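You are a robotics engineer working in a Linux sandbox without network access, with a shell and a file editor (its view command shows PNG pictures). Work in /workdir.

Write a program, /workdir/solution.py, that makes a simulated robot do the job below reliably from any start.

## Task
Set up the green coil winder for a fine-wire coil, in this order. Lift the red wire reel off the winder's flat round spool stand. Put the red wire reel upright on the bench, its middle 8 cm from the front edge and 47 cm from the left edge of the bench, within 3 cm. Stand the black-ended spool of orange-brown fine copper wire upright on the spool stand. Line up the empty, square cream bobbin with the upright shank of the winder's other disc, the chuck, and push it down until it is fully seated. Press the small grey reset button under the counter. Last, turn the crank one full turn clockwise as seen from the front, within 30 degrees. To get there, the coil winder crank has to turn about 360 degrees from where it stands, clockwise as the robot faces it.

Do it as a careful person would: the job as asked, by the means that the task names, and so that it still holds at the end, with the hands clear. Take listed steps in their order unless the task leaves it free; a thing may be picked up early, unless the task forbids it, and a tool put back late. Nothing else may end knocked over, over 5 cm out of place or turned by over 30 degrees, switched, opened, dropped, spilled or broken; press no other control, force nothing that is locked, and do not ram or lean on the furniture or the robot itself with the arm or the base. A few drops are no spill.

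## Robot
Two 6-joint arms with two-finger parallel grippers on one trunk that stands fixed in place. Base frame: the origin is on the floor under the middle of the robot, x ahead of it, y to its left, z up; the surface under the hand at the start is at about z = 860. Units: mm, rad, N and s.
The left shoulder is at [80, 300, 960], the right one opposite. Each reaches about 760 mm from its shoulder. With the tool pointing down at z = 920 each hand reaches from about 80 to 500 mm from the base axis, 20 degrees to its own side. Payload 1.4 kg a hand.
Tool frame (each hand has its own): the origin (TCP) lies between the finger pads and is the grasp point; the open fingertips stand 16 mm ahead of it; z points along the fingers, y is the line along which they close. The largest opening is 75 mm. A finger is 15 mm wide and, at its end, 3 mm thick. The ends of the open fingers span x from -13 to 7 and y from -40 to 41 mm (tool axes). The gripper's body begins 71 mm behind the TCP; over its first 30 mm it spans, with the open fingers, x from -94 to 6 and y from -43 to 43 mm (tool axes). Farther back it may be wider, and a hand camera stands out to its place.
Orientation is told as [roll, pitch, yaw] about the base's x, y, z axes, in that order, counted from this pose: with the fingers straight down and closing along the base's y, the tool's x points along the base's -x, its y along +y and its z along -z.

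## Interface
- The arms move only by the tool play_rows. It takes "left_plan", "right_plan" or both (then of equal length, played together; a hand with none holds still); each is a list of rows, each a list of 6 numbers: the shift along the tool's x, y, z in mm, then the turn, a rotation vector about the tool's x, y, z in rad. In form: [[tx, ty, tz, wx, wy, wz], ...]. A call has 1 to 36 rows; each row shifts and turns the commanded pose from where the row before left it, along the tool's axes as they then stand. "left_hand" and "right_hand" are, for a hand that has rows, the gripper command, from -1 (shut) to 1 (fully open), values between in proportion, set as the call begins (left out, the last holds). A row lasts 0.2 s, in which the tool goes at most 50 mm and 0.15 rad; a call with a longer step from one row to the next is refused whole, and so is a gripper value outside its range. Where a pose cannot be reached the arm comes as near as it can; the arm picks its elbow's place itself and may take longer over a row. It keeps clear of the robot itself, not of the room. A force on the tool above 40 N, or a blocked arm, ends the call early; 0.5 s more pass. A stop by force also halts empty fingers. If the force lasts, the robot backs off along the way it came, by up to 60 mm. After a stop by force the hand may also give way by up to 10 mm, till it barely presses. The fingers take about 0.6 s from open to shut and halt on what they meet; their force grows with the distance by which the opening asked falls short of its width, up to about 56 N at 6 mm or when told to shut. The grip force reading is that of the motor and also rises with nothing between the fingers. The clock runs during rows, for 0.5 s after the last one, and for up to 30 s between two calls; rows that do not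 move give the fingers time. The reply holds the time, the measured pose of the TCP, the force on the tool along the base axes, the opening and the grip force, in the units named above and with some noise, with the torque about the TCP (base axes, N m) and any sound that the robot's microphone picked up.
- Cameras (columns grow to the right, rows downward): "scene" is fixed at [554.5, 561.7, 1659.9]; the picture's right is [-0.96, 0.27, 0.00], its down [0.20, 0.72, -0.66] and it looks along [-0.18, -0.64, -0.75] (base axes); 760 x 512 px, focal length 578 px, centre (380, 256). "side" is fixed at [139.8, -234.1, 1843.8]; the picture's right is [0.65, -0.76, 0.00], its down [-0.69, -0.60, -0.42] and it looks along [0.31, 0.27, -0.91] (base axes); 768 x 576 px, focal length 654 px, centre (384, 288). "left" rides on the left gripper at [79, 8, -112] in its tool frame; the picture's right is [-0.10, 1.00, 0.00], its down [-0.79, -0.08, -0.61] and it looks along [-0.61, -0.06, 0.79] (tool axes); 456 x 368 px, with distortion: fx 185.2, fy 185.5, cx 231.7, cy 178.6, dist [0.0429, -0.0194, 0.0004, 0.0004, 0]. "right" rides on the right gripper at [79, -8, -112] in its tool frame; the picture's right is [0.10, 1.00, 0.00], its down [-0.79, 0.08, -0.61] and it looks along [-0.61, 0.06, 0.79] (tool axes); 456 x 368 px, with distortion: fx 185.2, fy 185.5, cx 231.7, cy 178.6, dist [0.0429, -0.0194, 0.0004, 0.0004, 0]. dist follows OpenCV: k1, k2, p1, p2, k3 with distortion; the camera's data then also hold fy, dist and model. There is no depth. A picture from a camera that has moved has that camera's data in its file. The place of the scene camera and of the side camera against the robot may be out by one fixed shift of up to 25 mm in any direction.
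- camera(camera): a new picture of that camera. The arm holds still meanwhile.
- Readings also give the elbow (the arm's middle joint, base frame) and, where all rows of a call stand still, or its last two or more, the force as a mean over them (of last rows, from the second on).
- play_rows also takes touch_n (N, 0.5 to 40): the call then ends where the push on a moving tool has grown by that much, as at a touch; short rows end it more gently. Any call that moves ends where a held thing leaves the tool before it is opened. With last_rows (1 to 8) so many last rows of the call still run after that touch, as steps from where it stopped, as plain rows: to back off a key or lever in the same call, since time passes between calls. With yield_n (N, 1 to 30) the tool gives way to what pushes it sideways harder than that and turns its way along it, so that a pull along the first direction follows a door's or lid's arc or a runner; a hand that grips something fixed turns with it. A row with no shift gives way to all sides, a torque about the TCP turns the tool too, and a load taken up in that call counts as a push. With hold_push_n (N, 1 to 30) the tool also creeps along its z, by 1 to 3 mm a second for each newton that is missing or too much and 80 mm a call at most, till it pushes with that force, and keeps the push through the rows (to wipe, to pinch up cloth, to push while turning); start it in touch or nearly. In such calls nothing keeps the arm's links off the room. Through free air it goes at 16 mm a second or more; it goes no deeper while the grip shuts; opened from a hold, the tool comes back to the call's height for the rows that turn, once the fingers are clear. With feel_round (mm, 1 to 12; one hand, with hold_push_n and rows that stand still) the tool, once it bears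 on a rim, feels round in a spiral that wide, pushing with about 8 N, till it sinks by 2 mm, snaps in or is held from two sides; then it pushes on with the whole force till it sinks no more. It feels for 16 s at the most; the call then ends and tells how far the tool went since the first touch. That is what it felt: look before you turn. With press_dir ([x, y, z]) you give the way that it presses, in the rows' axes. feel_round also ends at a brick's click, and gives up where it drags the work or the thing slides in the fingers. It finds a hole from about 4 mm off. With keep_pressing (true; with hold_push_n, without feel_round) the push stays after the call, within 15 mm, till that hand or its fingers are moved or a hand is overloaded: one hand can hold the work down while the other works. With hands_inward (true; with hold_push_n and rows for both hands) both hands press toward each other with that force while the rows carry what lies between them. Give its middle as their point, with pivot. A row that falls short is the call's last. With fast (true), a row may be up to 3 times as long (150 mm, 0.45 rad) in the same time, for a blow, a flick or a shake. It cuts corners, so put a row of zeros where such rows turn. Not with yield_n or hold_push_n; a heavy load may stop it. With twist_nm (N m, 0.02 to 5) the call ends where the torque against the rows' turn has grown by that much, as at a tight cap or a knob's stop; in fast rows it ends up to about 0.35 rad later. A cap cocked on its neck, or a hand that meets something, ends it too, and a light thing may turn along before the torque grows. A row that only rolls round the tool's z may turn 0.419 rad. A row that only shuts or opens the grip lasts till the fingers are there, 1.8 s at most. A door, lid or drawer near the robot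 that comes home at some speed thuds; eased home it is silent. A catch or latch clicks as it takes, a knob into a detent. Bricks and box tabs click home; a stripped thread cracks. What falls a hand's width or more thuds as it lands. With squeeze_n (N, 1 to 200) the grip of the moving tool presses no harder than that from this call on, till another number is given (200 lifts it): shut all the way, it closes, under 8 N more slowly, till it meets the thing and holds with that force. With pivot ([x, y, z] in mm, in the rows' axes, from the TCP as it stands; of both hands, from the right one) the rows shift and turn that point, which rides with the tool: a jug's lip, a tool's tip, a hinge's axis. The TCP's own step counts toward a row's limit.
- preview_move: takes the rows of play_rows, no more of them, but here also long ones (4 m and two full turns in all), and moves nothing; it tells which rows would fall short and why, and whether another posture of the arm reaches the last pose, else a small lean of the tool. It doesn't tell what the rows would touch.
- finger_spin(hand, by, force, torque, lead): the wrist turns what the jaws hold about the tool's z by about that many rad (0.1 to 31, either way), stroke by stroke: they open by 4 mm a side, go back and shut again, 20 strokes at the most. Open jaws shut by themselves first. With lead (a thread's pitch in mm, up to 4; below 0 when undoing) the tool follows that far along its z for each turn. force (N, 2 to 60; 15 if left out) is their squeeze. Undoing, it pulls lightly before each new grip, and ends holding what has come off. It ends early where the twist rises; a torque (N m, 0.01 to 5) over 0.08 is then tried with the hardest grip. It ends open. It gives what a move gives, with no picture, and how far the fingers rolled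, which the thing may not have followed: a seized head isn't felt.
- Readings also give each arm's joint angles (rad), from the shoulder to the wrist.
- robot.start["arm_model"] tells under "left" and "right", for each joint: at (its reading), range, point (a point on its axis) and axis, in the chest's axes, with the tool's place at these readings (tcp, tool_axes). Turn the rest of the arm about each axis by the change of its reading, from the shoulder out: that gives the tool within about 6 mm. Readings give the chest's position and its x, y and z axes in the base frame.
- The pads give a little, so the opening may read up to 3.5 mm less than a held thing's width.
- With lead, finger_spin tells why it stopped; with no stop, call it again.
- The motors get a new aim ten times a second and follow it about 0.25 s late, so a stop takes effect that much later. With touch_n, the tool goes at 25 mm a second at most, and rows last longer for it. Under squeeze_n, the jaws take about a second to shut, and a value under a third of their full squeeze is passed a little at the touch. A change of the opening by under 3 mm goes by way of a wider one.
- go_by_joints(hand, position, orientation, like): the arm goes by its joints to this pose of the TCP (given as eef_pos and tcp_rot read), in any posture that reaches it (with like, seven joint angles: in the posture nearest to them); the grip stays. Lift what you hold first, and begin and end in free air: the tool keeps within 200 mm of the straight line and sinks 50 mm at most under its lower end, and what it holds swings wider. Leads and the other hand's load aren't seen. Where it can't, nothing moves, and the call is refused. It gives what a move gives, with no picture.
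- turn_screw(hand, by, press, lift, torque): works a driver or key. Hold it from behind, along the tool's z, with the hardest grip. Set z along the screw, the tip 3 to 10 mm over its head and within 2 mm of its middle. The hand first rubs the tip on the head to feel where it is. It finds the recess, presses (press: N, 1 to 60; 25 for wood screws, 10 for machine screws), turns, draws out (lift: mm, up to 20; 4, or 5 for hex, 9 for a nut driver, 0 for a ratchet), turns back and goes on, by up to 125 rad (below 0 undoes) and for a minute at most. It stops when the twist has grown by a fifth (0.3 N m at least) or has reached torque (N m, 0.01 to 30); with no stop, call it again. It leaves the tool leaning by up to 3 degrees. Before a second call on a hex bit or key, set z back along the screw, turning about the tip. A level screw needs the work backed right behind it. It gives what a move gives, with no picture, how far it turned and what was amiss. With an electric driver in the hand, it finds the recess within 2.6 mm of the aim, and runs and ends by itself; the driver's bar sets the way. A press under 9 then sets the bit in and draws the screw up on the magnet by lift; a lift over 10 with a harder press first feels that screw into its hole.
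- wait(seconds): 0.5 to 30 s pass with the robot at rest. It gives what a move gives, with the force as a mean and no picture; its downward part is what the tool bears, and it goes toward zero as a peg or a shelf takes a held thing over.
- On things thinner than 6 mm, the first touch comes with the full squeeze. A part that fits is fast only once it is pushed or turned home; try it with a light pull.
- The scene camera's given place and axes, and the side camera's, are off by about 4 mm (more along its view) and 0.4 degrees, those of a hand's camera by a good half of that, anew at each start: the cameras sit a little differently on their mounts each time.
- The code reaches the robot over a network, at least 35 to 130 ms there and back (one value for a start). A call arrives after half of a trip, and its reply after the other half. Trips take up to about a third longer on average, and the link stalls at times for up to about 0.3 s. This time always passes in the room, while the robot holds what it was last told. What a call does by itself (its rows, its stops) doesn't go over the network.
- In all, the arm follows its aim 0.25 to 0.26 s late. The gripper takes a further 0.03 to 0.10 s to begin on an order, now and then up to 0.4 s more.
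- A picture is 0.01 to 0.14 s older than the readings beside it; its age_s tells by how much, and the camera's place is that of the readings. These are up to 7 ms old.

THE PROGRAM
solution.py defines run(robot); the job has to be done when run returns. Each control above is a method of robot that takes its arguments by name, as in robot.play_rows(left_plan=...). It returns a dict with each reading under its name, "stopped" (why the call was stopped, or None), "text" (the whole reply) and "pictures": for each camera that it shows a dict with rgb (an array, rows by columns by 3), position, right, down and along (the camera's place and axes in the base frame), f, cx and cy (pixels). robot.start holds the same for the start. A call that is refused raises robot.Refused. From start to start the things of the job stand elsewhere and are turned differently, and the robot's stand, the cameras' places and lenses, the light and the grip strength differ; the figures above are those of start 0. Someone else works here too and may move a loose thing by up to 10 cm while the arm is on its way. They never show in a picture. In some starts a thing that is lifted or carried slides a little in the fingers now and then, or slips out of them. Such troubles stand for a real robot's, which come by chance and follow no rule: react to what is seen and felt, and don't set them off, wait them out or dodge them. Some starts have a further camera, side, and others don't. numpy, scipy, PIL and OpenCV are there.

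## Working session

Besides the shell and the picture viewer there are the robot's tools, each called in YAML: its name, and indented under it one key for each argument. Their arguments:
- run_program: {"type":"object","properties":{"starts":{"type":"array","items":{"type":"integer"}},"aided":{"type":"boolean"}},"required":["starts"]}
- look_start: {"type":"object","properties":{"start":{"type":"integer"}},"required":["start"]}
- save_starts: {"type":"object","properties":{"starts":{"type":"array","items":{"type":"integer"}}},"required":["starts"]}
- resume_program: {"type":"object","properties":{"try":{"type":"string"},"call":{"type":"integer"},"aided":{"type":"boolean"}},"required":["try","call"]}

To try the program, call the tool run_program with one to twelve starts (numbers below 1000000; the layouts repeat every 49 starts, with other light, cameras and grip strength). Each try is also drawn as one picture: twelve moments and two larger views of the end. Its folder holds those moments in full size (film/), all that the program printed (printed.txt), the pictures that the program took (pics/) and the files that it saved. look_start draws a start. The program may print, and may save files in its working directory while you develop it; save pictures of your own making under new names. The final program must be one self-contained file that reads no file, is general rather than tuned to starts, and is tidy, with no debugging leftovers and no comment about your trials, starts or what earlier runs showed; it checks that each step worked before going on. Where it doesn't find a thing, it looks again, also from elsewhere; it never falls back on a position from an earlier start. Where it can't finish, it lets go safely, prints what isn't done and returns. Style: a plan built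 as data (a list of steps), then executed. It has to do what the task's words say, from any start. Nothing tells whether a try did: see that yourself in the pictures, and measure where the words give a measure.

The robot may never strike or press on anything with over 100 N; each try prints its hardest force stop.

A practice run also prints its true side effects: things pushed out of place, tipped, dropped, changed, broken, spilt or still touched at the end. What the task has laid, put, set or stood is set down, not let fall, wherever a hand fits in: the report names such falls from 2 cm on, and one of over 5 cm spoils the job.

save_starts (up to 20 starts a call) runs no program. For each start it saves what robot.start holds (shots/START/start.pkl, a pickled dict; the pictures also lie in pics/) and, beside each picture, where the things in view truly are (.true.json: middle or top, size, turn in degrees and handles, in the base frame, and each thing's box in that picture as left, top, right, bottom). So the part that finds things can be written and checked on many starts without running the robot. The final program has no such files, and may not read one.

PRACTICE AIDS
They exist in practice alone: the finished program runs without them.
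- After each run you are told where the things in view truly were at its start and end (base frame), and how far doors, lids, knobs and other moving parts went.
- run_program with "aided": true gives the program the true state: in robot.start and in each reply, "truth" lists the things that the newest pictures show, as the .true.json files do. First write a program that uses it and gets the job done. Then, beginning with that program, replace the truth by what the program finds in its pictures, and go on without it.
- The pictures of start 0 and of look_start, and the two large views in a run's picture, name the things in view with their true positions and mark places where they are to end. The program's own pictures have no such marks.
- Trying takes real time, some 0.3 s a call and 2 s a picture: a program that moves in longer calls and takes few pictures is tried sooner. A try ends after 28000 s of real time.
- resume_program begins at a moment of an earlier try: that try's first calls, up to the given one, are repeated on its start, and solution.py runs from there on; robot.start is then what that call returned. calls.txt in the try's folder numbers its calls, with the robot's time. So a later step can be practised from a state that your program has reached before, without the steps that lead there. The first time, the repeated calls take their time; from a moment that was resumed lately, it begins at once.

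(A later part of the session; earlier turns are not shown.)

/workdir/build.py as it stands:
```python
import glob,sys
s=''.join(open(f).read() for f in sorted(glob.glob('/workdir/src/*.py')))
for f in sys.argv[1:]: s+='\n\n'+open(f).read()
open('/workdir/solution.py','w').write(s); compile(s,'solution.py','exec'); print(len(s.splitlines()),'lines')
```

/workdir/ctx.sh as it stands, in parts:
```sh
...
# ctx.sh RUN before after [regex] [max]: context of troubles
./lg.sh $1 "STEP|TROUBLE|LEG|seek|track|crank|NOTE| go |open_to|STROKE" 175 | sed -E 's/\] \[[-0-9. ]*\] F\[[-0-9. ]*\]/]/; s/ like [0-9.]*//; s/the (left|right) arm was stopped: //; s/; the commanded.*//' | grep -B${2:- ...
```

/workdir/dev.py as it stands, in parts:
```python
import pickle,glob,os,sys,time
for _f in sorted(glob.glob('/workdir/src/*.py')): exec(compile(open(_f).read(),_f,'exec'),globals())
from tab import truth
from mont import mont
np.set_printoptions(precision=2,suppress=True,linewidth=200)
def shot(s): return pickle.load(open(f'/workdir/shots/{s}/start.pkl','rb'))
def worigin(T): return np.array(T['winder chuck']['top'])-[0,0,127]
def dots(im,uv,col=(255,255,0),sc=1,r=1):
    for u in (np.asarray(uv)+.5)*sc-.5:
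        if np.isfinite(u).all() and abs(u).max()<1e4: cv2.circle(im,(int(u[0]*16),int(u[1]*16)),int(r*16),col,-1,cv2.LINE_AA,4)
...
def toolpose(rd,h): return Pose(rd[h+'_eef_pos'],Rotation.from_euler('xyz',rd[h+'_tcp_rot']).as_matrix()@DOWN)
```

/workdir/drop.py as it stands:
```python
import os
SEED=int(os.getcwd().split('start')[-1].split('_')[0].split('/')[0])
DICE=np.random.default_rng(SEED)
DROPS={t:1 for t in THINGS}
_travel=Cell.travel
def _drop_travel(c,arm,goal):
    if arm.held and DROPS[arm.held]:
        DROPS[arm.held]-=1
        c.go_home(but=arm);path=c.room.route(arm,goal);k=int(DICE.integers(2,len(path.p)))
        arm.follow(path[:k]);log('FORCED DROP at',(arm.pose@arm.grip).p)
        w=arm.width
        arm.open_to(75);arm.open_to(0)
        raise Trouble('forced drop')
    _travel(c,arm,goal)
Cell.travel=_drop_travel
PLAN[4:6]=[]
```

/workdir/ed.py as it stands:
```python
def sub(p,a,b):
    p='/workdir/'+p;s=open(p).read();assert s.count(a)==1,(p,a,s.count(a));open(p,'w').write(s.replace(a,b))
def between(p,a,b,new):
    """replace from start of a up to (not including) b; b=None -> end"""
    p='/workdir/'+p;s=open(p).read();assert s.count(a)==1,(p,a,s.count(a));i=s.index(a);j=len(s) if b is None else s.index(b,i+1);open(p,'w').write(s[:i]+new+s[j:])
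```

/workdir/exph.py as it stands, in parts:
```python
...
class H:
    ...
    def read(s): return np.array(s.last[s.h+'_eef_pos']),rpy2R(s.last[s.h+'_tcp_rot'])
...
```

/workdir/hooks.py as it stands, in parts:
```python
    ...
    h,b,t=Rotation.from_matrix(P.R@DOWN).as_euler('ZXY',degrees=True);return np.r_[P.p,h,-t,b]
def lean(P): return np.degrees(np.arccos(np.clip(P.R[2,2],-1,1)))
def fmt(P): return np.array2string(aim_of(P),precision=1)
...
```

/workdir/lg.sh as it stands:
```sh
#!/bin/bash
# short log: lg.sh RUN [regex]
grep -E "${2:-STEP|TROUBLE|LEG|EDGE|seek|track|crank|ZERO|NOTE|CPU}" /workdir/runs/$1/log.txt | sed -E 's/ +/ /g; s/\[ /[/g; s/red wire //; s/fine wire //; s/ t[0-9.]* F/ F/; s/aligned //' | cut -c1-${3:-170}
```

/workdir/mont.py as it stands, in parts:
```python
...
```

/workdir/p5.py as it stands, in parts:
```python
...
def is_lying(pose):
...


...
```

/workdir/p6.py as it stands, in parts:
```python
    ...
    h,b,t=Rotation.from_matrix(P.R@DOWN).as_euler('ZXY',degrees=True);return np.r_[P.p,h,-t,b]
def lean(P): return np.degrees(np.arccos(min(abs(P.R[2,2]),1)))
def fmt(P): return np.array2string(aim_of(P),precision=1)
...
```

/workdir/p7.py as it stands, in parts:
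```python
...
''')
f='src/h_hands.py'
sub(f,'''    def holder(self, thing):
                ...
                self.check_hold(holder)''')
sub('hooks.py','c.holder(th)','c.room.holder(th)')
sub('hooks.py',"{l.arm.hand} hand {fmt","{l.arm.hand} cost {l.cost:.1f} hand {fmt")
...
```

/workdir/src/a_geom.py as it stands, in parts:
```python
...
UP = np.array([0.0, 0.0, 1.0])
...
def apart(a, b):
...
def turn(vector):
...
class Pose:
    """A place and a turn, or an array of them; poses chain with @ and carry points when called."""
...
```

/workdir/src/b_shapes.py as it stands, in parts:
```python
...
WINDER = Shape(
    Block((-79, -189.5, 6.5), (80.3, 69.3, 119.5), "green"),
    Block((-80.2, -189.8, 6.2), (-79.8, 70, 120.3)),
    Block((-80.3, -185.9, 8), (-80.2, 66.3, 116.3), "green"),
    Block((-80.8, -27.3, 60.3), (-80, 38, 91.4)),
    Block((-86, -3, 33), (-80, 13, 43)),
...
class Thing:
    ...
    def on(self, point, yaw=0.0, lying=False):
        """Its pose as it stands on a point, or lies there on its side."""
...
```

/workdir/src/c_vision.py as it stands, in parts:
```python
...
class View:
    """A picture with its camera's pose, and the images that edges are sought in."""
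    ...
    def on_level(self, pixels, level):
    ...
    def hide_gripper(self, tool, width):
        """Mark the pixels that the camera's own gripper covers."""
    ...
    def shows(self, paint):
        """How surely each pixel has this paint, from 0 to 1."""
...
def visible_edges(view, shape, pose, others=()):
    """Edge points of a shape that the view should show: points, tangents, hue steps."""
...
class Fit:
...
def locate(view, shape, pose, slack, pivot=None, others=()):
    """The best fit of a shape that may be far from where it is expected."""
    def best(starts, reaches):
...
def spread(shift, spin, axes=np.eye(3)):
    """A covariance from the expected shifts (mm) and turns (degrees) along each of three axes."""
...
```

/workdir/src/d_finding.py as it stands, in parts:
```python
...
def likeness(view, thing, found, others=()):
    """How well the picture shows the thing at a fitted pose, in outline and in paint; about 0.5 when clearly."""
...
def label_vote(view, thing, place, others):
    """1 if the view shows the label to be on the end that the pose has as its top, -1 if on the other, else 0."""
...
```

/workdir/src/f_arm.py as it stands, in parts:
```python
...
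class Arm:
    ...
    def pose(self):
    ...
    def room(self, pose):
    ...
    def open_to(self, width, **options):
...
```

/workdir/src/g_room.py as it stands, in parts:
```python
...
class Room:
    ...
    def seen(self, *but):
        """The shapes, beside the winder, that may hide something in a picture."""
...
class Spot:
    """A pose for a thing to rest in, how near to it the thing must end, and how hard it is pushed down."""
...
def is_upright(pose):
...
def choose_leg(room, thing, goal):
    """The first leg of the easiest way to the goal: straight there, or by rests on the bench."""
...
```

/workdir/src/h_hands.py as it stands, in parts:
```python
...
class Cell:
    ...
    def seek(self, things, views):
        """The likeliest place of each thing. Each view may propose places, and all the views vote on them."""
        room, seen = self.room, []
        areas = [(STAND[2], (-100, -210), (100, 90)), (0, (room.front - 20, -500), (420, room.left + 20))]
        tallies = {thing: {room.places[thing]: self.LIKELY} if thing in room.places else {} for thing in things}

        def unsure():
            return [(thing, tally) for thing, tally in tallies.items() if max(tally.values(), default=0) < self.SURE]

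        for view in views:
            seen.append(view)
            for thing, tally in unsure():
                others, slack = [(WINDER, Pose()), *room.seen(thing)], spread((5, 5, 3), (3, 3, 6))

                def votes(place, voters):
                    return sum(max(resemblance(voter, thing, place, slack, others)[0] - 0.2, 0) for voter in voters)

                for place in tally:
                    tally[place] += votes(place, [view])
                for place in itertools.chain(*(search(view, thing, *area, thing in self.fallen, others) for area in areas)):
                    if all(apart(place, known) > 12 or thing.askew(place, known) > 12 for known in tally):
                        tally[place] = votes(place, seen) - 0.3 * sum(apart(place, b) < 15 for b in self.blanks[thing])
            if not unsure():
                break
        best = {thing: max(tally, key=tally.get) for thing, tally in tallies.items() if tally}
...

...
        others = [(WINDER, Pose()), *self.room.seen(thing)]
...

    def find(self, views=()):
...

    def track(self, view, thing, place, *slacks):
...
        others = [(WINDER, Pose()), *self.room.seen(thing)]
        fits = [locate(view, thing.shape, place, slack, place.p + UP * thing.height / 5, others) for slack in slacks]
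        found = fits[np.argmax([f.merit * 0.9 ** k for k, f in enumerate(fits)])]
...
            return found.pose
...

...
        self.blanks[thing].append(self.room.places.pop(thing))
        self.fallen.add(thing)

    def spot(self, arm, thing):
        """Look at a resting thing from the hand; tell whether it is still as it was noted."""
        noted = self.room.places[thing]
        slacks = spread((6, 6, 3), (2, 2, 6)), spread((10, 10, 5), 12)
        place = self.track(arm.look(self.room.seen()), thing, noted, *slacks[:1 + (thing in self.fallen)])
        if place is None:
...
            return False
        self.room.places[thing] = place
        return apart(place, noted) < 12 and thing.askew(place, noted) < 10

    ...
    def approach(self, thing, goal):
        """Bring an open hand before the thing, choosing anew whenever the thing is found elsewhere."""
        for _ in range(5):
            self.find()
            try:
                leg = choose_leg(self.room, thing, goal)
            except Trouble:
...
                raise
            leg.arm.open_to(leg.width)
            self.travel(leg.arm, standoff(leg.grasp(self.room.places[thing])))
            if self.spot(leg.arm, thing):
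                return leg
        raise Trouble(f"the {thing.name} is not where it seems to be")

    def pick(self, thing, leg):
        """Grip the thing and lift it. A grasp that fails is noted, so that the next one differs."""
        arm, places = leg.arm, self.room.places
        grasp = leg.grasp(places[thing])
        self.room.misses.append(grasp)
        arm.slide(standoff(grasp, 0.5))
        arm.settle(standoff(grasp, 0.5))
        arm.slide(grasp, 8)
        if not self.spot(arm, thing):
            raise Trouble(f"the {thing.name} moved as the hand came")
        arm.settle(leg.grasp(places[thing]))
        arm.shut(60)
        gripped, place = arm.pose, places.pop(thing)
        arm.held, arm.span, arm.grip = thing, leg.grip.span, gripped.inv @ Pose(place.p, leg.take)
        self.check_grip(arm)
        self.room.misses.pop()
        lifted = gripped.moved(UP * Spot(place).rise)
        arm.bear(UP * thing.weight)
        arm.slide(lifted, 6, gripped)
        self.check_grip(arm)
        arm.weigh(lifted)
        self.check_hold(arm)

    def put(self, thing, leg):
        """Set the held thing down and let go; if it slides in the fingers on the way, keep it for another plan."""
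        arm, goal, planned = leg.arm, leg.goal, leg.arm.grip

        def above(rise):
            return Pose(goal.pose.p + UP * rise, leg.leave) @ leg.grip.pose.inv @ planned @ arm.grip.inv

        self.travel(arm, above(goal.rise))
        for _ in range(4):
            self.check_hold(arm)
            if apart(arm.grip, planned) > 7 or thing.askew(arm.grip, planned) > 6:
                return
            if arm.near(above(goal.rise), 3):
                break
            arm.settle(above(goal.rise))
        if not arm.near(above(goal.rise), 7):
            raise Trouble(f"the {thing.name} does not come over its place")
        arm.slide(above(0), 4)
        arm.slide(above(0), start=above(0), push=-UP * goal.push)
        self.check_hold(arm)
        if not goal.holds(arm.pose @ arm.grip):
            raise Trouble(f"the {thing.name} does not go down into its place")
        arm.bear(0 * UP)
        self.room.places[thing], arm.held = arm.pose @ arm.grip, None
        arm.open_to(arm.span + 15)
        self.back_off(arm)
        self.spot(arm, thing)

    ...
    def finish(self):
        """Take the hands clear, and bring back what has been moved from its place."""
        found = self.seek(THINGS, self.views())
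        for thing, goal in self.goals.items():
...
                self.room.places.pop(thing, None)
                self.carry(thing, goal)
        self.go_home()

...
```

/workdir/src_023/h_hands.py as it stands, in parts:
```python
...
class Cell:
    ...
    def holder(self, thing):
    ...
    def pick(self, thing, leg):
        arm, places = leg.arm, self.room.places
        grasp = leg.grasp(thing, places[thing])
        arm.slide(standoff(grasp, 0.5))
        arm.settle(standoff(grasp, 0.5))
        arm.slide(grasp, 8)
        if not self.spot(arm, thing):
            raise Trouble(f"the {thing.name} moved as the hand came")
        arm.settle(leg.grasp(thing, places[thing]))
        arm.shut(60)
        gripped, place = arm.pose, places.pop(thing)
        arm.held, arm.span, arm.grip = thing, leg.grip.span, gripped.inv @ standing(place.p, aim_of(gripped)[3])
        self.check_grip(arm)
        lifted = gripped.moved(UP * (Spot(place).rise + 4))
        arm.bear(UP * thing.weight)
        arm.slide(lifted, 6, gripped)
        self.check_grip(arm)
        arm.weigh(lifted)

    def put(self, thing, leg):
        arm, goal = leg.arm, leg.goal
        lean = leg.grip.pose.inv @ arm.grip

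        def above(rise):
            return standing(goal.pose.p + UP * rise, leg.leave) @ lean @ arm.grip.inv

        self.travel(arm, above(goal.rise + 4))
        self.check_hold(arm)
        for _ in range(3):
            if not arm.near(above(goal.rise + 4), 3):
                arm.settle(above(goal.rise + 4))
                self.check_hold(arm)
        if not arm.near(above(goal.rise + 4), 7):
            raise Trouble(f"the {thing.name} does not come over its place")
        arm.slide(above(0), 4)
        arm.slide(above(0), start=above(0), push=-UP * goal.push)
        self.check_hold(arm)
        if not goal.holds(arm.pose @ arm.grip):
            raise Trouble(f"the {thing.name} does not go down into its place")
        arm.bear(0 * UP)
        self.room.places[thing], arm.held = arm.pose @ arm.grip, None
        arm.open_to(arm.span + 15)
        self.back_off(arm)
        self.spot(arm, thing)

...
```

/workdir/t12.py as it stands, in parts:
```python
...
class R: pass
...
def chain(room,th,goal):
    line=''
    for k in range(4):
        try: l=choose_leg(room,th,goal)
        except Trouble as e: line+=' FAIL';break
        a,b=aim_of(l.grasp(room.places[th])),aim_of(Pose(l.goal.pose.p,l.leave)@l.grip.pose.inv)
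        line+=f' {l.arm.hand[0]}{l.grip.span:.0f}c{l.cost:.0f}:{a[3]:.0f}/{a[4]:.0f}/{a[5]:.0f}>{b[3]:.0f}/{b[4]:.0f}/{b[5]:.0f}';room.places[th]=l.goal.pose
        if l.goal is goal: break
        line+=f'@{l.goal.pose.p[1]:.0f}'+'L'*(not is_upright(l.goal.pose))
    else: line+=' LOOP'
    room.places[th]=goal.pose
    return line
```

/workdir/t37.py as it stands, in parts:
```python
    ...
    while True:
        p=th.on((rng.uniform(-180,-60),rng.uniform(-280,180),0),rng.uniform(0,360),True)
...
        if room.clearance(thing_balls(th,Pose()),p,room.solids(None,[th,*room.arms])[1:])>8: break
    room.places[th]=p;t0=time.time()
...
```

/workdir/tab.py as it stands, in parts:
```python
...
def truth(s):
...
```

```bash
cd /workdir; grep -n "def label_vote\|def in_sight\|def is_upright\|never stretches" src/*; cat > p10.py <<'EOF'
from ed import *
f='src/h_hands.py'
sub(f,'''        best = {thing: max(tally, key=tally.get) for thing, tally in tallies.items() if tally}
        return {thing: place for thing, place in best.items() if tallies[thing][place] > self.LIKELY}
''','''        best = {thing: max(tally, key=tally.get) for thing, tally in tallies.items() if tally}
        return {thing: self.by_label(thing, place, seen) for thing, place in best.items() if tallies[thing][place] > self.LIKELY}

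    def by_label(self, thing, place, views):
        """The pose with the labelled end as its top: what has fallen may have turned over."""
        others = [(WINDER, Pose()), *self.room.seen(thing)]
        over = thing in self.fallen and sum(label_vote(view, thing, place, others) for view in views) < 0
        return place @ Pose(R=turn([np.pi * over, 0, 0]))
''')
between(f,'    def track(','    def spot(','''    def track(self, view, thing, place, *slacks):
        """The thing's pose near where it is expected; None if the view shows it gone. A wider slack must fit better."""
        others = [(WINDER, Pose()), *self.room.seen(thing)]
        fits = [locate(view, thing.shape, place, slack, place.p + UP * thing.height / 5, others) for slack in slacks]
        found = fits[np.argmax([f.merit * 0.9 ** k for k, f in enumerate(fits)])]
        if found.support > 0.42 and found.count > 35 and (thing.square or likeness(view, thing, found, others) > 0.25):
            return found.pose
        hidden = len(visible_edges(view, thing.shape, place, others)[0]) < 80
        return place if hidden else None

    def lose(self, thing):
        """Give up the place noted for a thing, and trust it less when it is seen there again."""
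        self.blanks[thing].append(self.room.places.pop(thing))
        self.fallen.add(thing)

''')
sub(f,'''            self.blanks[thing].append(self.room.places.pop(thing))
            self.fallen.add(thing)
            return False''','''            self.lose(thing)
            return False''')
sub(f,'''            leg = choose_leg(self.room, thing, goal)
            leg.arm.open_to(leg.width)''','''            try:
                leg = choose_leg(self.room, thing, goal)
            except Trouble:
                self.lose(thing)
                raise
            leg.arm.open_to(leg.width)''')
sub(f,'''            if self.room.holder(thing) or thing not in found or apart(found[thing], goal.pose) > goal.within + 10:
''','''            if thing not in found or apart(found[thing], goal.pose) > goal.within + 10 or not is_upright(found[thing]):
''')
s=open(f).read()
s=s.replace('goal.rise + 4','goal.rise').replace('UP * (Spot(place).rise + 4)','UP * Spot(place).rise');open(f,'w').write(s)
sub('t12.py',"'L'*int(is_lying(l.goal.pose))","'L'*(not is_upright(l.goal.pose))")
sub('t37.py',"rng.uniform(0,180),True)\n","rng.uniform(0,360),True)\n        if n%6>2 and not th.square: p=th.on(p.p*[1,1,0])@Pose(R=turn([np.pi,0,0]))\n")
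sub('hooks.py',"np.arccos(min(abs(P.R[2,2]),1))","np.arccos(np.clip(P.R[2,2],-1,1))")
EOF
python p10.py && python build.py; grep -n "def finish" -A10 src/h_hands.py
export OMP_NUM_THREADS=1 OPENBLAS_NUM_THREADS=1
(timeout 540 python t37.py 0 12 > o0.txt 2>&1 & timeout 540 python t37.py 1 12 > o1.txt 2>&1; wait); cat o0.txt o1.txt
```

```text
src/c_vision.py:87:def in_sight(view, points, others):
src/d_finding.py:77:def label_vote(view, thing, place, others):
src/f_arm.py:87:        """The soft joints need a command that leads by their friction and by the push. It never stretches the arm fully."""
src/g_room.py:189:def is_upright(pose):
1632 lines
377:    def finish(self):
378-        """Take the hands clear, and bring back what has been moved from its place."""
379-        found = self.seek(THINGS, self.views())
380-        for thing, goal in self.goals.items():
381-            if thing not in found or apart(found[thing], goal.pose) > goal.within + 10 or not is_upright(found[thing]):
382-                self.room.places.pop(thing, None)
383-                self.carry(thing, goal)
384-        self.go_home()
385-
386-    # ---- after trouble
387-
41 red  [-147 -261] ax 6  r35c2:-84/-7/0>30/8/0@-300L r59c2:120/-20/-8>15/70/0 19s
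31 fine [-175   55] ax 63  l64c3:63/-15/-7>-15/75/0 1s
 4 bobb [-60 171] ax -113  l50c8:-113/10/8>-0/100/0 6s
42 red  [-163   51] ax -90  l59c2:-15/60/0>-120/-30/7@60L l59c4:60/-20/-15>-22/70/0 20s
18 fine [-121  129] ax -90  r64c2:22/75/0>120/-15/-7@-60L r64c4:-60/-0/15>45/90/0 15s
15 bobb [-137  -17] ax 116  r50c5:116/-5/-8>-0/85/0 0s
35 red  [ -74 -253] ax 121  r35c1:31/22/0>30/8/0@-300L r59c2:120/-20/-8>8/70/0 14s
29 fine [-161  -72] ax -73  r64c5:-73/-5/15>45/85/0 1s
34 bobb [-169  -13] ax 108  l45c2:18/45/0>-30/45/0@120L l50c3:60/-0/0>-0/90/0 6s
11 red  [-136 -231] ax -90  l59c4:-30/75/-0>60/-15/-7@120L l59c3:-120/-20/15>-38/70/0 14s
37 fine [-128    5] ax -90  l64c2:-7/75/-0>-120/-15/8@0L l64c5:60/-10/-15>7/80/0 7s
45 bobb [-120  -36] ax -77  FAIL 5s
23 red  [-130  -27] ax 10  l59c2:10/30/-0>-60/30/0@-180L r59c4:-60/-20/15>8/70/0 18s
25 fine [-148   65] ax 101  l64c2:101/-22/-7>-15/68/0 1s
24 bobb [-62 162] ax -99  l50c4:81/-0/-8>60/-0/0@120L l50c3:-120/-5/0>-0/85/0 6s
23 red  [ -69 -261] ax -90  r59c3:15/45/-0>120/-45/-7@-240L r59c6:-60/-15/8>7/75/0 16s
42 fine [-172   15] ax -90  l64c1:-15/75/-0>-120/-15/8@120L l64c3:60/-10/-7>7/80/0 14s
22 bobb [-118  -44] ax -89  FAIL 5s
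 2 red  [-179   17] ax -101  l59c3:-101/-20/15>-22/70/0 1s
 7 fine [-161  -58] ax -38  r64c6:-38/10/15>60/100/0 1s
39 bobb [-154  102] ax 23  l50c5:23/0/-8>-0/90/0 0s
20 red  [-141   38] ax -90  r59c4:22/75/0>-60/-15/8@-180L r59c3:120/-20/-8>8/70/0 19s
27 fine [-179 -159] ax -90  l64c2:-0/75/-0>-120/-15/8@120L l64c3:60/-15/-7>-22/75/0 15s
19 bobb [-167   11] ax 137  r50c4:137/-10/-8>-0/80/0 0s
```

```bash
cd /workdir; python - <<'EOF'
from ed import *
sub('src/h_hands.py','''            if thing not in found or apart(found[thing], goal.pose) > goal.within + 10 or not is_upright(found[thing]):
''','''            stands = thing in found and is_upright(found[thing]) and apart(found[thing], goal.pose) < goal.within + 10
            if self.room.holder(thing) or not stands:
''')
EOF
python build.py hooks.py drop.py
```

```text
1736 lines
```

run_program:
  starts: [112,113,116,118]
  aided: true

```text
start 112: the program ran to its end; ended at 1949 s after 347 calls; force stops 0; side effects: bobbin1 on the floor; spool was dropped, not set down; insulated wire reel was let fall 9 cm into its place; picture: runs/025_start112/film.png
truly, at the start (base frame, mm): insulated wire reel middle [569.0, -58.0, 1001.0], turned -10.0 degrees; fine copper wire spool middle [456.0, 260.0, 885.0], turned 14.0 degrees; winder spool stand top [610.0, -55.0, 984.0], turned -90.0 degrees; coil bobbin middle [422.0, 167.0, 882.0], turned -20.0 degrees; winder chuck top [590.0, 80.0, 987.0], turned -90.0 degrees; coil winder reset button middle [507.0, 85.0, 898.0], slid to -0.0 (shut 0.0, open 3.0); coil winder crank middle [475.0, -40.0, 899.0], turned to -0.0 degrees (shut 0.0, open 360.0); new field coil middle [446.0, -370.0, 876.0], turned -90.0 degrees; varnish brush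 middle [546.0, -480.0, 867.0], turned -170.0 degrees; varnish tin middle [606.0, -370.0, 890.0], turned -90.0 degrees; winding bench left drawer middle [584.0, -200.0, 743.0], slid to 0.0 (shut 0.0, open 386.0); coil winder spindle middle [590.0, 80.0, 986.0], turned to 0.0 degrees (shut 0.0, open 360.0)
truly, at the end (base frame, mm): insulated wire reel middle [452.0, -153.0, 877.0], turned -49.0 degrees; fine copper wire spool middle [609.0, -56.0, 1009.0], turned -44.0 degrees; winder spool stand top [610.0, -55.0, 984.0], turned -90.0 degrees; winder chuck top [590.0, 80.0, 987.0], turned -90.0 degrees; coil winder reset button middle [507.0, 85.0, 898.0], slid to -0.0 (shut 0.0, open 3.0); coil winder crank middle [475.0, -40.0, 899.0], turned to -0.0 degrees (shut 0.0, open 360.0); new field coil middle [446.0, -370.0, 876.0], turned -90.0 degrees; varnish brush middle [546.0, -480.0, 867.0], turned -170.0 degrees; varnish tin middle [606.0, -370.0, 890.0], turned -90.0 degrees; coil winder spindle middle [590.0, 80.0, 986.0], turned to -0.0 degrees (shut 0.0, open 360.0)
truly, parts that move: coil winder reset button slides from 0 (shut) to 3 (open) mm: -0 at the start, -0 to -0 on the way, -0 at the end; coil winder crank turns from 0 (shut) to 360 (open) degrees: -0 at the start, -0 to -0 on the way, -0 at the end; winding bench left drawer slides from 0 (shut) to 386 (open) mm: 0 at the start, 0 to 0 on the way, 0 at the end; coil winder spindle turns from 0 (shut) to 360 (open) degrees: 0 at the start, 0 to 0 on the way, -0 at the end
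Trouble: the right arm was stopped: stopped in row 7 (right hand): the held thing left the tool; the commanded pose is now the measured one.
Trouble: forced drop.
Trouble: the right arm was stopped: stopped in row 13 (right hand): the held thing left the tool; the commanded pose is now the measured one.
Trouble: forced drop.
Trouble: forced drop.
Trouble: no hand can carry the bobbin to its place.
Trouble: no hand can carry the bobbin to its place.
Trouble: no hand can carry the bobbin to its place.
Trouble: no hand can carry the bobbin to its place.
Trouble: no hand can carry the bobbin to its place.
Trouble: the bobbin is not to be seen.
Trouble: the bobbin is not to be seen.
Trouble: the bobbin is not to be seen.
Trouble: the bobbin is not to be seen.
Not done: seat the bobbin on the chuck; take the hands clear and see that all still holds.

start 113: the program ran to its end; ended at 2016 s after 321 calls; force stops 0; side effects: bobbin1 on the floor; picture: runs/025_start113/film.png
truly, at the start (base frame, mm): insulated wire reel middle [598.0, -164.0, 1001.0], turned 113.0 degrees; fine copper wire spool middle [459.0, 92.0, 885.0], turned -166.0 degrees; winder spool stand top [610.0, -155.0, 984.0], turned -90.0 degrees; coil bobbin middle [698.0, 151.0, 882.0], turned 160.0 degrees; winder chuck top [590.0, -20.0, 987.0], turned -90.0 degrees; coil winder reset button middle [507.0, -15.0, 898.0], slid to -0.0 (shut 0.0, open 3.0); coil winder crank middle [475.0, -140.0, 899.0], turned to -0.0 degrees (shut 0.0, open 360.0); new field coil middle [528.0, -470.0, 876.0], turned -90.0 degrees; winding bench left drawer middle [584.0, -300.0, 743.0], slid to 0.0 (shut 0.0, open 386.0); varnish tin middle [688.0, -470.0, 890.0], turned -90.0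 degrees; coil winder spindle middle [590.0, -20.0, 986.0], turned to 0.0 degrees (shut 0.0, open 360.0); varnish brush middle [628.0, -580.0, 867.0], turned -170.0 degrees
truly, at the end (base frame, mm): insulated wire reel middle [457.0, -270.0, 877.0], turned 101.0 degrees; fine copper wire spool middle [607.0, -156.0, 1009.0], turned 174.0 degrees; winder spool stand top [610.0, -155.0, 984.0], turned -90.0 degrees; coil bobbin middle [275.0, 450.0, 22.0], turned -71.0 degrees; winder chuck top [590.0, -20.0, 987.0], turned -90.0 degrees; coil winder reset button middle [507.0, -15.0, 898.0], slid to -0.0 (shut 0.0, open 3.0); coil winder crank middle [475.0, -140.0, 899.0], turned to -0.0 degrees (shut 0.0, open 360.0); new field coil middle [528.0, -470.0, 876.0], turned -90.0 degrees; winding bench left drawer middle [584.0, -300.0, 743.0], slid to 0.0 (shut 0.0, open 386.0)
truly, parts that move: coil winder reset button slides from 0 (shut) to 3 (open) mm: -0 at the start, -0 to -0 on the way, -0 at the end; coil winder crank turns from 0 (shut) to 360 (open) degrees: -0 at the start, -0 to -0 on the way, -0 at the end; winding bench left drawer slides from 0 (shut) to 386 (open) mm: 0 at the start, 0 to 0 on the way, 0 at the end; coil winder spindle turns from 0 (shut) to 360 (open) degrees: 0 at the start, 0 to 0 on the way, 0 at the end
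Trouble: forced drop.
Trouble: forced drop.
Trouble: forced drop.
Trouble: the left arm was stopped: stopped in row 20 (left hand): the held thing left the tool; the commanded pose is now the measured one.
Trouble: the bobbin is not to be seen.
Trouble: no hand can carry the bobbin to its place.
Trouble: the bobbin is not to be seen.
Trouble: the bobbin is not to be seen.
Trouble: the bobbin is not to be seen.
Trouble: the bobbin is not to be seen.
Trouble: the bobbin is not to be seen.
Trouble: the bobbin is not to be seen.
Not done: seat the bobbin on the chuck; take the hands clear and see that all still holds.

start 116: the program ran to its end; ended at 2589 s after 379 calls; force stops 0; side effects: bobbin1 on the floor; bobbin1 was dropped, not set down; picture: runs/025_start116/film.png
truly, at the start (base frame, mm): insulated wire reel middle [591.0, -156.0, 1001.0], turned 174.0 degrees; fine copper wire spool middle [452.0, 66.0, 885.0], turned 146.0 degrees; winder spool stand top [610.0, -155.0, 984.0], turned -90.0 degrees; coil bobbin middle [680.0, 178.0, 882.0], turned -3.0 degrees; winder chuck top [590.0, -20.0, 987.0], turned -90.0 degrees; coil winder reset button middle [507.0, -15.0, 898.0], slid to -0.0 (shut 0.0, open 3.0); coil winder crank middle [475.0, -140.0, 899.0], turned to -0.0 degrees (shut 0.0, open 360.0); new field coil middle [457.0, -470.0, 876.0], turned -90.0 degrees; winding bench left drawer middle [584.0, -300.0, 743.0], slid to 0.0 (shut 0.0, open 386.0); varnish tin middle [617.0, -470.0, 890.0], turned -90.0 degrees; varnish brush middle [557.0, -580.0, 867.0], turned -170.0 degrees; coil winder spindle middle [590.0, -20.0, 986.0], turned to 0.0 degrees (shut 0.0, open 360.0)
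truly, at the end (base frame, mm): insulated wire reel middle [456.0, -268.0, 877.0], turned 166.0 degrees; fine copper wire spool middle [606.0, -156.0, 1009.0], turned 116.0 degrees; winder spool stand top [610.0, -155.0, 984.0], turned -90.0 degrees; coil bobbin middle [561.0, 336.0, 22.0], turned 41.0 degrees; winder chuck top [590.0, -20.0, 987.0], turned -90.0 degrees; coil winder reset button middle [507.0, -15.0, 898.0], slid to -0.0 (shut 0.0, open 3.0); coil winder crank middle [475.0, -140.0, 899.0], turned to -0.0 degrees (shut 0.0, open 360.0); new field coil middle [457.0, -470.0, 876.0], turned -90.0 degrees; varnish tin middle [617.0, -470.0, 890.0], turned -90.0 degrees; varnish brush middle [557.0, -580.0, 867.0], turned -170.0 degrees; winding bench left drawer middle [584.0, -300.0, 743.0], slid to 0.0 (shut 0.0, open 386.0); coil winder spindle middle [590.0, -20.0, 986.0], turned to 0.0 degrees (shut 0.0, open 360.0)
truly, parts that move: coil winder reset button slides from 0 (shut) to 3 (open) mm: -0 at the start, -0 to -0 on the way, -0 at the end; coil winder crank turns from 0 (shut) to 360 (open) degrees: -0 at the start, -0 to -0 on the way, -0 at the end; winding bench left drawer slides from 0 (shut) to 386 (open) mm: 0 at the start, 0 to 0 on the way, 0 at the end; coil winder spindle turns from 0 (shut) to 360 (open) degrees: 0 at the start, 0 to 0 on the way, 0 at the end
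Trouble: forced drop.
Trouble: forced drop.
Trouble: forced drop.
Trouble: the bobbin is not to be seen.
Trouble: the bobbin is not to be seen.
Trouble: no hand can carry the bobbin to its place.
Trouble: the bobbin is not to be seen.
Trouble: no hand can carry the bobbin to its place.
Trouble: the bobbin is not to be seen.
Trouble: the bobbin is not to be seen.
Trouble: no hand can carry the bobbin to its place.
Trouble: the bobbin is not to be seen.
Not done: seat the bobbin on the chuck; take the hands clear and see that all still holds.

start 118: the program ran to its end; ended at 2086 s after 347 calls; force stops 0; side effects: bobbin1 on the floor; picture: runs/025_start118/film.png
truly, at the start (base frame, mm): insulated wire reel middle [594.0, -48.0, 1001.0], turned 130.0 degrees; fine copper wire spool middle [420.0, 251.0, 885.0], turned -11.0 degrees; winder spool stand top [610.0, -55.0, 984.0], turned -90.0 degrees; coil bobbin middle [652.0, 261.0, 882.0], turned -143.0 degrees; winder chuck top [590.0, 80.0, 987.0], turned -90.0 degrees; coil winder reset button middle [507.0, 85.0, 898.0], slid to -0.0 (shut 0.0, open 3.0); coil winder crank middle [475.0, -40.0, 899.0], turned to -0.0 degrees (shut 0.0, open 360.0); new field coil middle [524.0, -370.0, 876.0], turned -90.0 degrees; winding bench left drawer middle [584.0, -200.0, 743.0], slid to 0.0 (shut 0.0, open 386.0); varnish brush middle [624.0, -480.0, 867.0], turned -170.0 degrees; varnish tin middle [684.0, -370.0, 890.0], turned -90.0 degrees; coil winder spindle middle [590.0, 80.0, 986.0], turned to 0.0 degrees (shut 0.0, open 360.0)
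truly, at the end (base frame, mm): insulated wire reel middle [456.0, -170.0, 877.0], turned -39.0 degrees; fine copper wire spool middle [608.0, -55.0, 1009.0], turned -31.0 degrees; winder spool stand top [610.0, -55.0, 984.0], turned -90.0 degrees; coil bobbin middle [466.0, 452.0, 22.0], turned 70.0 degrees; winder chuck top [590.0, 80.0, 987.0], turned -90.0 degrees; coil winder reset button middle [507.0, 85.0, 898.0], slid to -0.0 (shut 0.0, open 3.0); coil winder crank middle [475.0, -40.0, 899.0], turned to -0.0 degrees (shut 0.0, open 360.0); new field coil middle [524.0, -370.0, 876.0], turned -90.0 degrees; coil winder spindle middle [590.0, 80.0, 986.0], turned to 0.0 degrees (shut 0.0, open 360.0); varnish brush middle [624.0, -480.0, 867.0], turned -170.0 degrees; varnish tin middle [684.0, -370.0, 890.0], turned -90.0 degrees
truly, parts that move: coil winder reset button slides from 0 (shut) to 3 (open) mm: -0 at the start, -0 to -0 on the way, -0 at the end; coil winder crank turns from 0 (shut) to 360 (open) degrees: -0 at the start, -0 to -0 on the way, -0 at the end; winding bench left drawer slides from 0 (shut) to 386 (open) mm: 0 at the start, 0 to 0 on the way, 0 at the end; coil winder spindle turns from 0 (shut) to 360 (open) degrees: 0 at the start, 0 to 0 on the way, 0 at the end
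Trouble: forced drop.
Trouble: forced drop.
Trouble: forced drop.
Trouble: the bobbin is not to be seen.
Trouble: the bobbin is not to be seen.
Trouble: no hand can carry the bobbin to its place.
Trouble: the bobbin is not to be seen.
Trouble: the bobbin is not to be seen.
Trouble: the bobbin is not to be seen.
Trouble: the bobbin is not to be seen.
Trouble: the bobbin is not to be seen.
Trouble: the bobbin is not to be seen.
Not done: seat the bobbin on the chuck; take the hands clear and see that all still holds.
```

```bash
cd /workdir; for s in 112 113 116 118; do echo == $s; ./lg.sh 025_start$s "STEP|TROUBLE|LEG|seek|FORCED|track| go " 220 | sed -E 's/ like [0-9.]*//; s/\] \[[-0-9. ]*\] F\[[-0-9. ]*\]/]/' | sed -n '/STEP seat/,$p' | grep -B2 -A2 -E "FORCED|left the tool" | cut -c1-200 | head -14; done
```

```text
== 112
LEG bobbin left cost 0.1 hand [-0.1 0.3 11.6 0.2 55.9 0. ] grasp [-171.4 78.4 67.6 -19.5 55.2 -0.2] leave [-0.1 0.3 161.1 0.5 55.9 0. ] to [0. 0. 149.5] yaw 0.4 lean 0.0
 l go 11 to [-38. 7.6 216.3 3.5 57.1 0.1] miss [2.4 4.1 -0.3] w48.9 g60.1 
FORCED DROP at [-35.2 11.4 204.5]
TROUBLE forced drop
TROUBLE the bobbin is not between the fingers
== 113
LEG bobbin left cost 0.2 hand [-1. 0.4 10. -0.2 54.6 -0.7] grasp [107.9 176.1 67.1 -12.8 55.4 -0.5] leave [-160. -29.6 32.5 -0.2 54.6 -0.7] to [-159. -30. 22.5] yaw 0.0 lean 0.0
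 l go 17 to [-155.7 38.4 102. 2.7 57.1 -0.2] miss [1. -0.2 4.1] w48.5 g60.3 
FORCED DROP at [-153.3 37.9 96.2]
TROUBLE forced drop
TROUBLE the bobbin is not between the fingers
--
 track bobbin sup 0.93 n 154 [-173.8 160.8 55.3] yaw 100.6 lean 91.3 moved [1.2 -1.4 0.3] TRUE mid [-171. 161. 57.] yaw 102.0 tilt 90
LEG bobbin left cost 0.1 hand [0. 0.5 12. 0.2 68.7 -0. ] grasp [-176.8 172.4 55. 102. -22.6 -1.2] leave [-0. 0.5 161.5 1.6 68.7 -0. ] to [0. 0. 149.5] yaw 1.4 lean 0.0
TROUBLE the left arm was stopped: stopped in row 20 (left hand): the held thing left the tool; the commanded pose is now the measured one
TROUBLE the bobbin is not between the fingers
 l go 1 to [-73.2 111.4 240.1 28. 40.8 -18.5] miss [-0.6 -0. -0.7] w0.0 g45.8 
== 116
LEG bobbin left cost 2.5 hand [-1.4 0.2 13.5 0.1 64.5 0.5] grasp [48.2 165.1 69.7 -8. 64.4 -0.2] leave [-1.4 0.2 163. 1.7 64.5 0.5] to [0. 0. 149.5] yaw 1.5 lean 0.0
 l go 7 to [14.1 102.9 189.3 -5. 63.9 0.2] miss [0. 1. 0.2] w48.7 g51.6 
FORCED DROP at [15.4 103.6 175.9]
TROUBLE forced drop
TROUBLE the bobbin is not between the fingers
== 118
LEG bobbin left cost 0.1 hand [-2.9 0.3 11.2 1.1 54. 0.9] grasp [65.8 185.1 62.8 -44.8 55.1 0.9] leave [-2.9 0.3 160.7 0.9 54. 0.9] to [0. 0. 149.5] yaw -0.2 lean 0.0
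 l go 9 to [22.5 75.9 196.3 -14.9 54.2 0.6] miss [-0.1 -1.2 -1.7] w48.5 g53.5 
FORCED DROP at [25.1 73.7 183.5]
TROUBLE forced drop
TROUBLE the bobbin is not between the fingers
```

View /workdir/runs/025_start118/film.png

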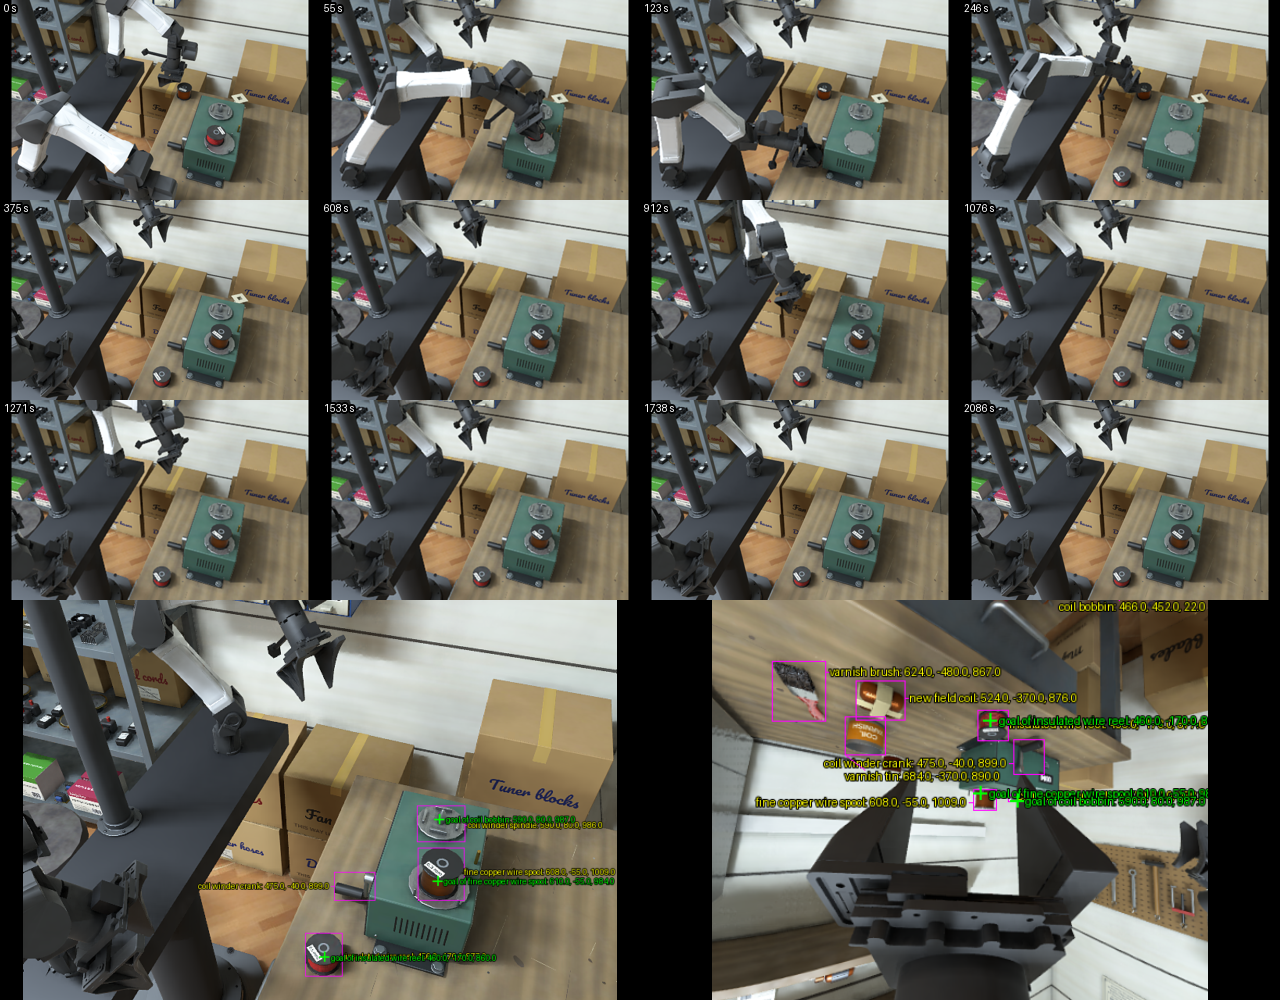

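```bash
cd /workdir; for s in 112 113 116 118; do echo == $s; ./lg.sh 025_start$s "STEP|TROUBLE|LEG|seek|FORCED|CPU" 220 | sed -n '/STEP put/,/STEP seat/p' | grep -v "forced drop\|not between\|STEP" | sed -E 's/ hand \[[^]]*\]//; s/ yaw [-0-9.]*//g; s/\.[0-9]//g; s/the (left|right) arm was stopped: //; s/; the comm.*//' | grep -A2 -E "FORCED|TROUBLE" | grep -v '^--'; done; grep CPU runs/025*/log.txt
```

```text
== 112
TROUBLE stopped in row 7 (right hand): the held thing left the tool
seek reel [-22. -137 141] lean 0 TRUE mid [-23. -138. 141.] tilt 0
LEG reel right cost 1 grasp [-22. -137 150 45. 49 -0. ] leave [-133. -251 27. 7 50. 0. ] to [-133. -251 17] lean 0
FORCED DROP at [-78 -172 171]
seek reel [-170 -174 16] lean 179 TRUE mid [-172. -174. 17.] tilt 180
LEG reel right cost 4 grasp [-170 -174 26 7 74 -0] leave [-153 -188 29 -60. -15. 7] to [-158. -180. 29] lean 90
TROUBLE stopped in row 13 (right hand): the held thing left the tool
seek reel [-137 -234 17. ] lean 0 TRUE mid [-138. -233. 17.] tilt 0
LEG reel left cost 0 grasp [-137 -234 26 -22 55 0] leave [-133. -251 27. -22 55. 0. ] to [-133. -251 17] lean 0
FORCED DROP at [-143 133 103. ]
seek spool [-132 183 27] lean 90 TRUE mid [-135. 179. 32.] tilt 90
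LEG spool left cost 3 grasp [-129 193. 27 71 -10 -7] leave [20. -135. 159. 7 80. 0. ] to [20. -135. 149.] lean 0
== 113
FORCED DROP at [-67 -187 178]
seek reel [-72 -182 141. ] lean 0 TRUE mid [-71. -185. 137.] tilt 0
LEG reel right cost 0 grasp [-72 -182 146 7 59 0] leave [-134. -251 23. -0. 60. 0. ] to [-134. -251 17] lean 0
FORCED DROP at [-139 78 92]
seek spool [-138 72 24] lean 1 TRUE mid [-138. 72. 25.] tilt 0
LEG spool right cost 0 grasp [-138 72 34 22 50 -0] leave [20. -135. 159. 7 50. 0. ] to [20. -135. 149.] lean 0
== 116
FORCED DROP at [-44 -187 178]
seek reel [-49 -184 141. ] lean 0 TRUE mid [-48. -187. 137.] tilt 0
LEG reel right cost 0 grasp [-49 -184 146 7 59 0] leave [-133 -249 23. -0. 60. 0. ] to [-133 -249 17] lean 0
FORCED DROP at [-148 52 117]
seek spool [-151 55 24] lean 0 TRUE mid [-152. 55. 25.] tilt 0
LEG spool right cost 0 grasp [-151 55 34 22 50 -0] leave [20. -135. 159. 7 50. 0. ] to [20. -135. 149.] lean 0
== 118
FORCED DROP at [-93 -185 177]
seek reel [-111 -180. 17. ] lean 179 TRUE mid [-113. -183. 17.] tilt 180
LEG reel right cost 4 grasp [-111 -180. 26 15. 75 -0] leave [-151 -188 29 -60. -15. 7] to [-156 -180. 29] lean 90
FORCED DROP at [5 -119 185]
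seek spool [9 -123 153] lean 15 TRUE mid [7. -123. 157.] tilt 18
LEG spool right cost 0 grasp [11 -126. 162 14 53 14] leave [20. -135. 159. 7 60. 0. ] to [20. -135. 149.] lean 0
runs/025_start112/log.txt:CPU 1414.4508774950002
runs/025_start113/log.txt:CPU 1515.116760251
runs/025_start116/log.txt:CPU 1989.962735346
runs/025_start118/log.txt:CPU 1533.5249715960001
```

```bash
cd /workdir
cat > t45.py <<'EOF'
from dev import *
def fw(view, level, lean):
    middle, fits = WINDER.parts[0].mid, [Fit(Pose())]
    mask = cv2.morphologyEx((view.shows("green") > 0.7).astype(np.uint8), cv2.MORPH_OPEN, np.ones((5, 5)))
    outlines = cv2.findContours(mask, cv2.RETR_EXTERNAL, cv2.CHAIN_APPROX_SIMPLE)[0]
    for outline in sorted(outlines, key=cv2.contourArea, reverse=True)[:3]:
        m = cv2.moments(cv2.convexHull(outline))
        spot = view.on_level([m["m10"] / m["m00"], m["m01"] / m["m00"]], level + middle[2])[0]
        if np.linalg.norm(spot[:2]) < 1200:
            fits.append(locate(view, WINDER, Pose(spot - middle), spread((35, 35, 15), (lean, lean, 4))))
    return max(fits, key=lambda f: f.merit)
out=[]
for s in range(int(sys.argv[1]),24,2):
    st=shot(s);O=worigin(truth(s));line=f'{s}'
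    for c in('left','right'):
        v=View(st['pictures'][c]);v.hide_gripper(toolpose(st,c),75);f=fw(v,860,3)
        line+=f' | {f.support:.2f} {f.count} {(f.pose.p-O).round()} {f.pose.yaw:.0f}'
    print(line)
EOF
export OMP_NUM_THREADS=1; python t45.py 0 > o0.txt & python t45.py 1 > o1.txt; wait; sort -n o0.txt o1.txt
```

```text
0 | 0.61 21 [18. 26. 15.] 6 | 0.38 13 [-22. -69.  16.] -1
1 | 0.66 15 [-9. 76. 22.] 2 | 0.53 20 [ -54. -141.   14.] 3
2 | 0.83 13 [ 186. -156.   16.] 0 | 0.00 0 [-590.  -80. -860.] 0
3 | 0.00 0 [-740. -430. -860.] 0 | 0.00 0 [-740. -430. -860.] 0
4 | 0.48 21 [-9. 23.  8.] 3 | 0.86 71 [-25. -29.  14.] -1
5 | 0.59 28 [-5. 17. -3.] 2 | 0.35 17 [-160. -142.   -1.] 2
6 | 0.47 18 [-16.  44.  16.] 2 | 0.24 32 [-209. -163.   -4.] -3
7 | 0.67 36 [14. -1. -9.] 1 | 0.04 3 [-118.  -42.   -1.] -0
8 | 0.23 33 [-138.  -39.    3.] 1 | 0.38 8 [ -66. -111.   26.] 1
9 | 0.73 39 [  4. -15.  -6.] -1 | 0.02 2 [-125.  -59.   -1.] -0
10 | 0.00 0 [-590. -180. -860.] 0 | 0.16 11 [-129. -164.   -1.] -0
11 | 0.26 32 [ 62. -58. -49.] -1 | 0.59 17 [-35. -30.  17.] 1
12 | 0.43 18 [-37. 130.  13.] -0 | 0.44 14 [-43. -79.  14.] 1
13 | 0.69 69 [-10.  -8. -27.] -3 | 0.54 15 [  -8. -108.   20.] -3
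14 | 0.34 20 [-109.  -36.   36.] 1 | 0.49 17 [-87.  -4.  32.] -0
15 | 0.26 9 [-12. 157.  20.] -1 | 0.56 14 [-19. -12.  19.] 1
16 | 0.34 28 [-60.  39.  14.] 3 | 0.58 21 [ -37. -140.   17.] -1
17 | 0.63 27 [-11.   2.   9.] 2 | 0.40 14 [ -44. -131.   16.] 2
18 | 0.36 29 [-28.  93.  23.] 2 | 0.56 15 [-34. -26.  17.] 1
19 | 0.33 19 [-27. 117.  23.] 1 | 0.66 15 [-48. -52.  21.] -1
20 | 0.57 15 [-48.  -3.  23.] 0 | 0.90 66 [-39. -35.  14.] -1
21 | 0.39 13 [-40. 120.  26.] 1 | 0.26 26 [-86.  11.  31.] -0
22 | 0.68 15 [-17.  78.  20.] 4 | 0.37 16 [ -63. -137.   14.] 3
23 | 0.51 16 [-40. 103.  17.] 4 | 0.40 16 [ -59. -140.   14.] 3
```

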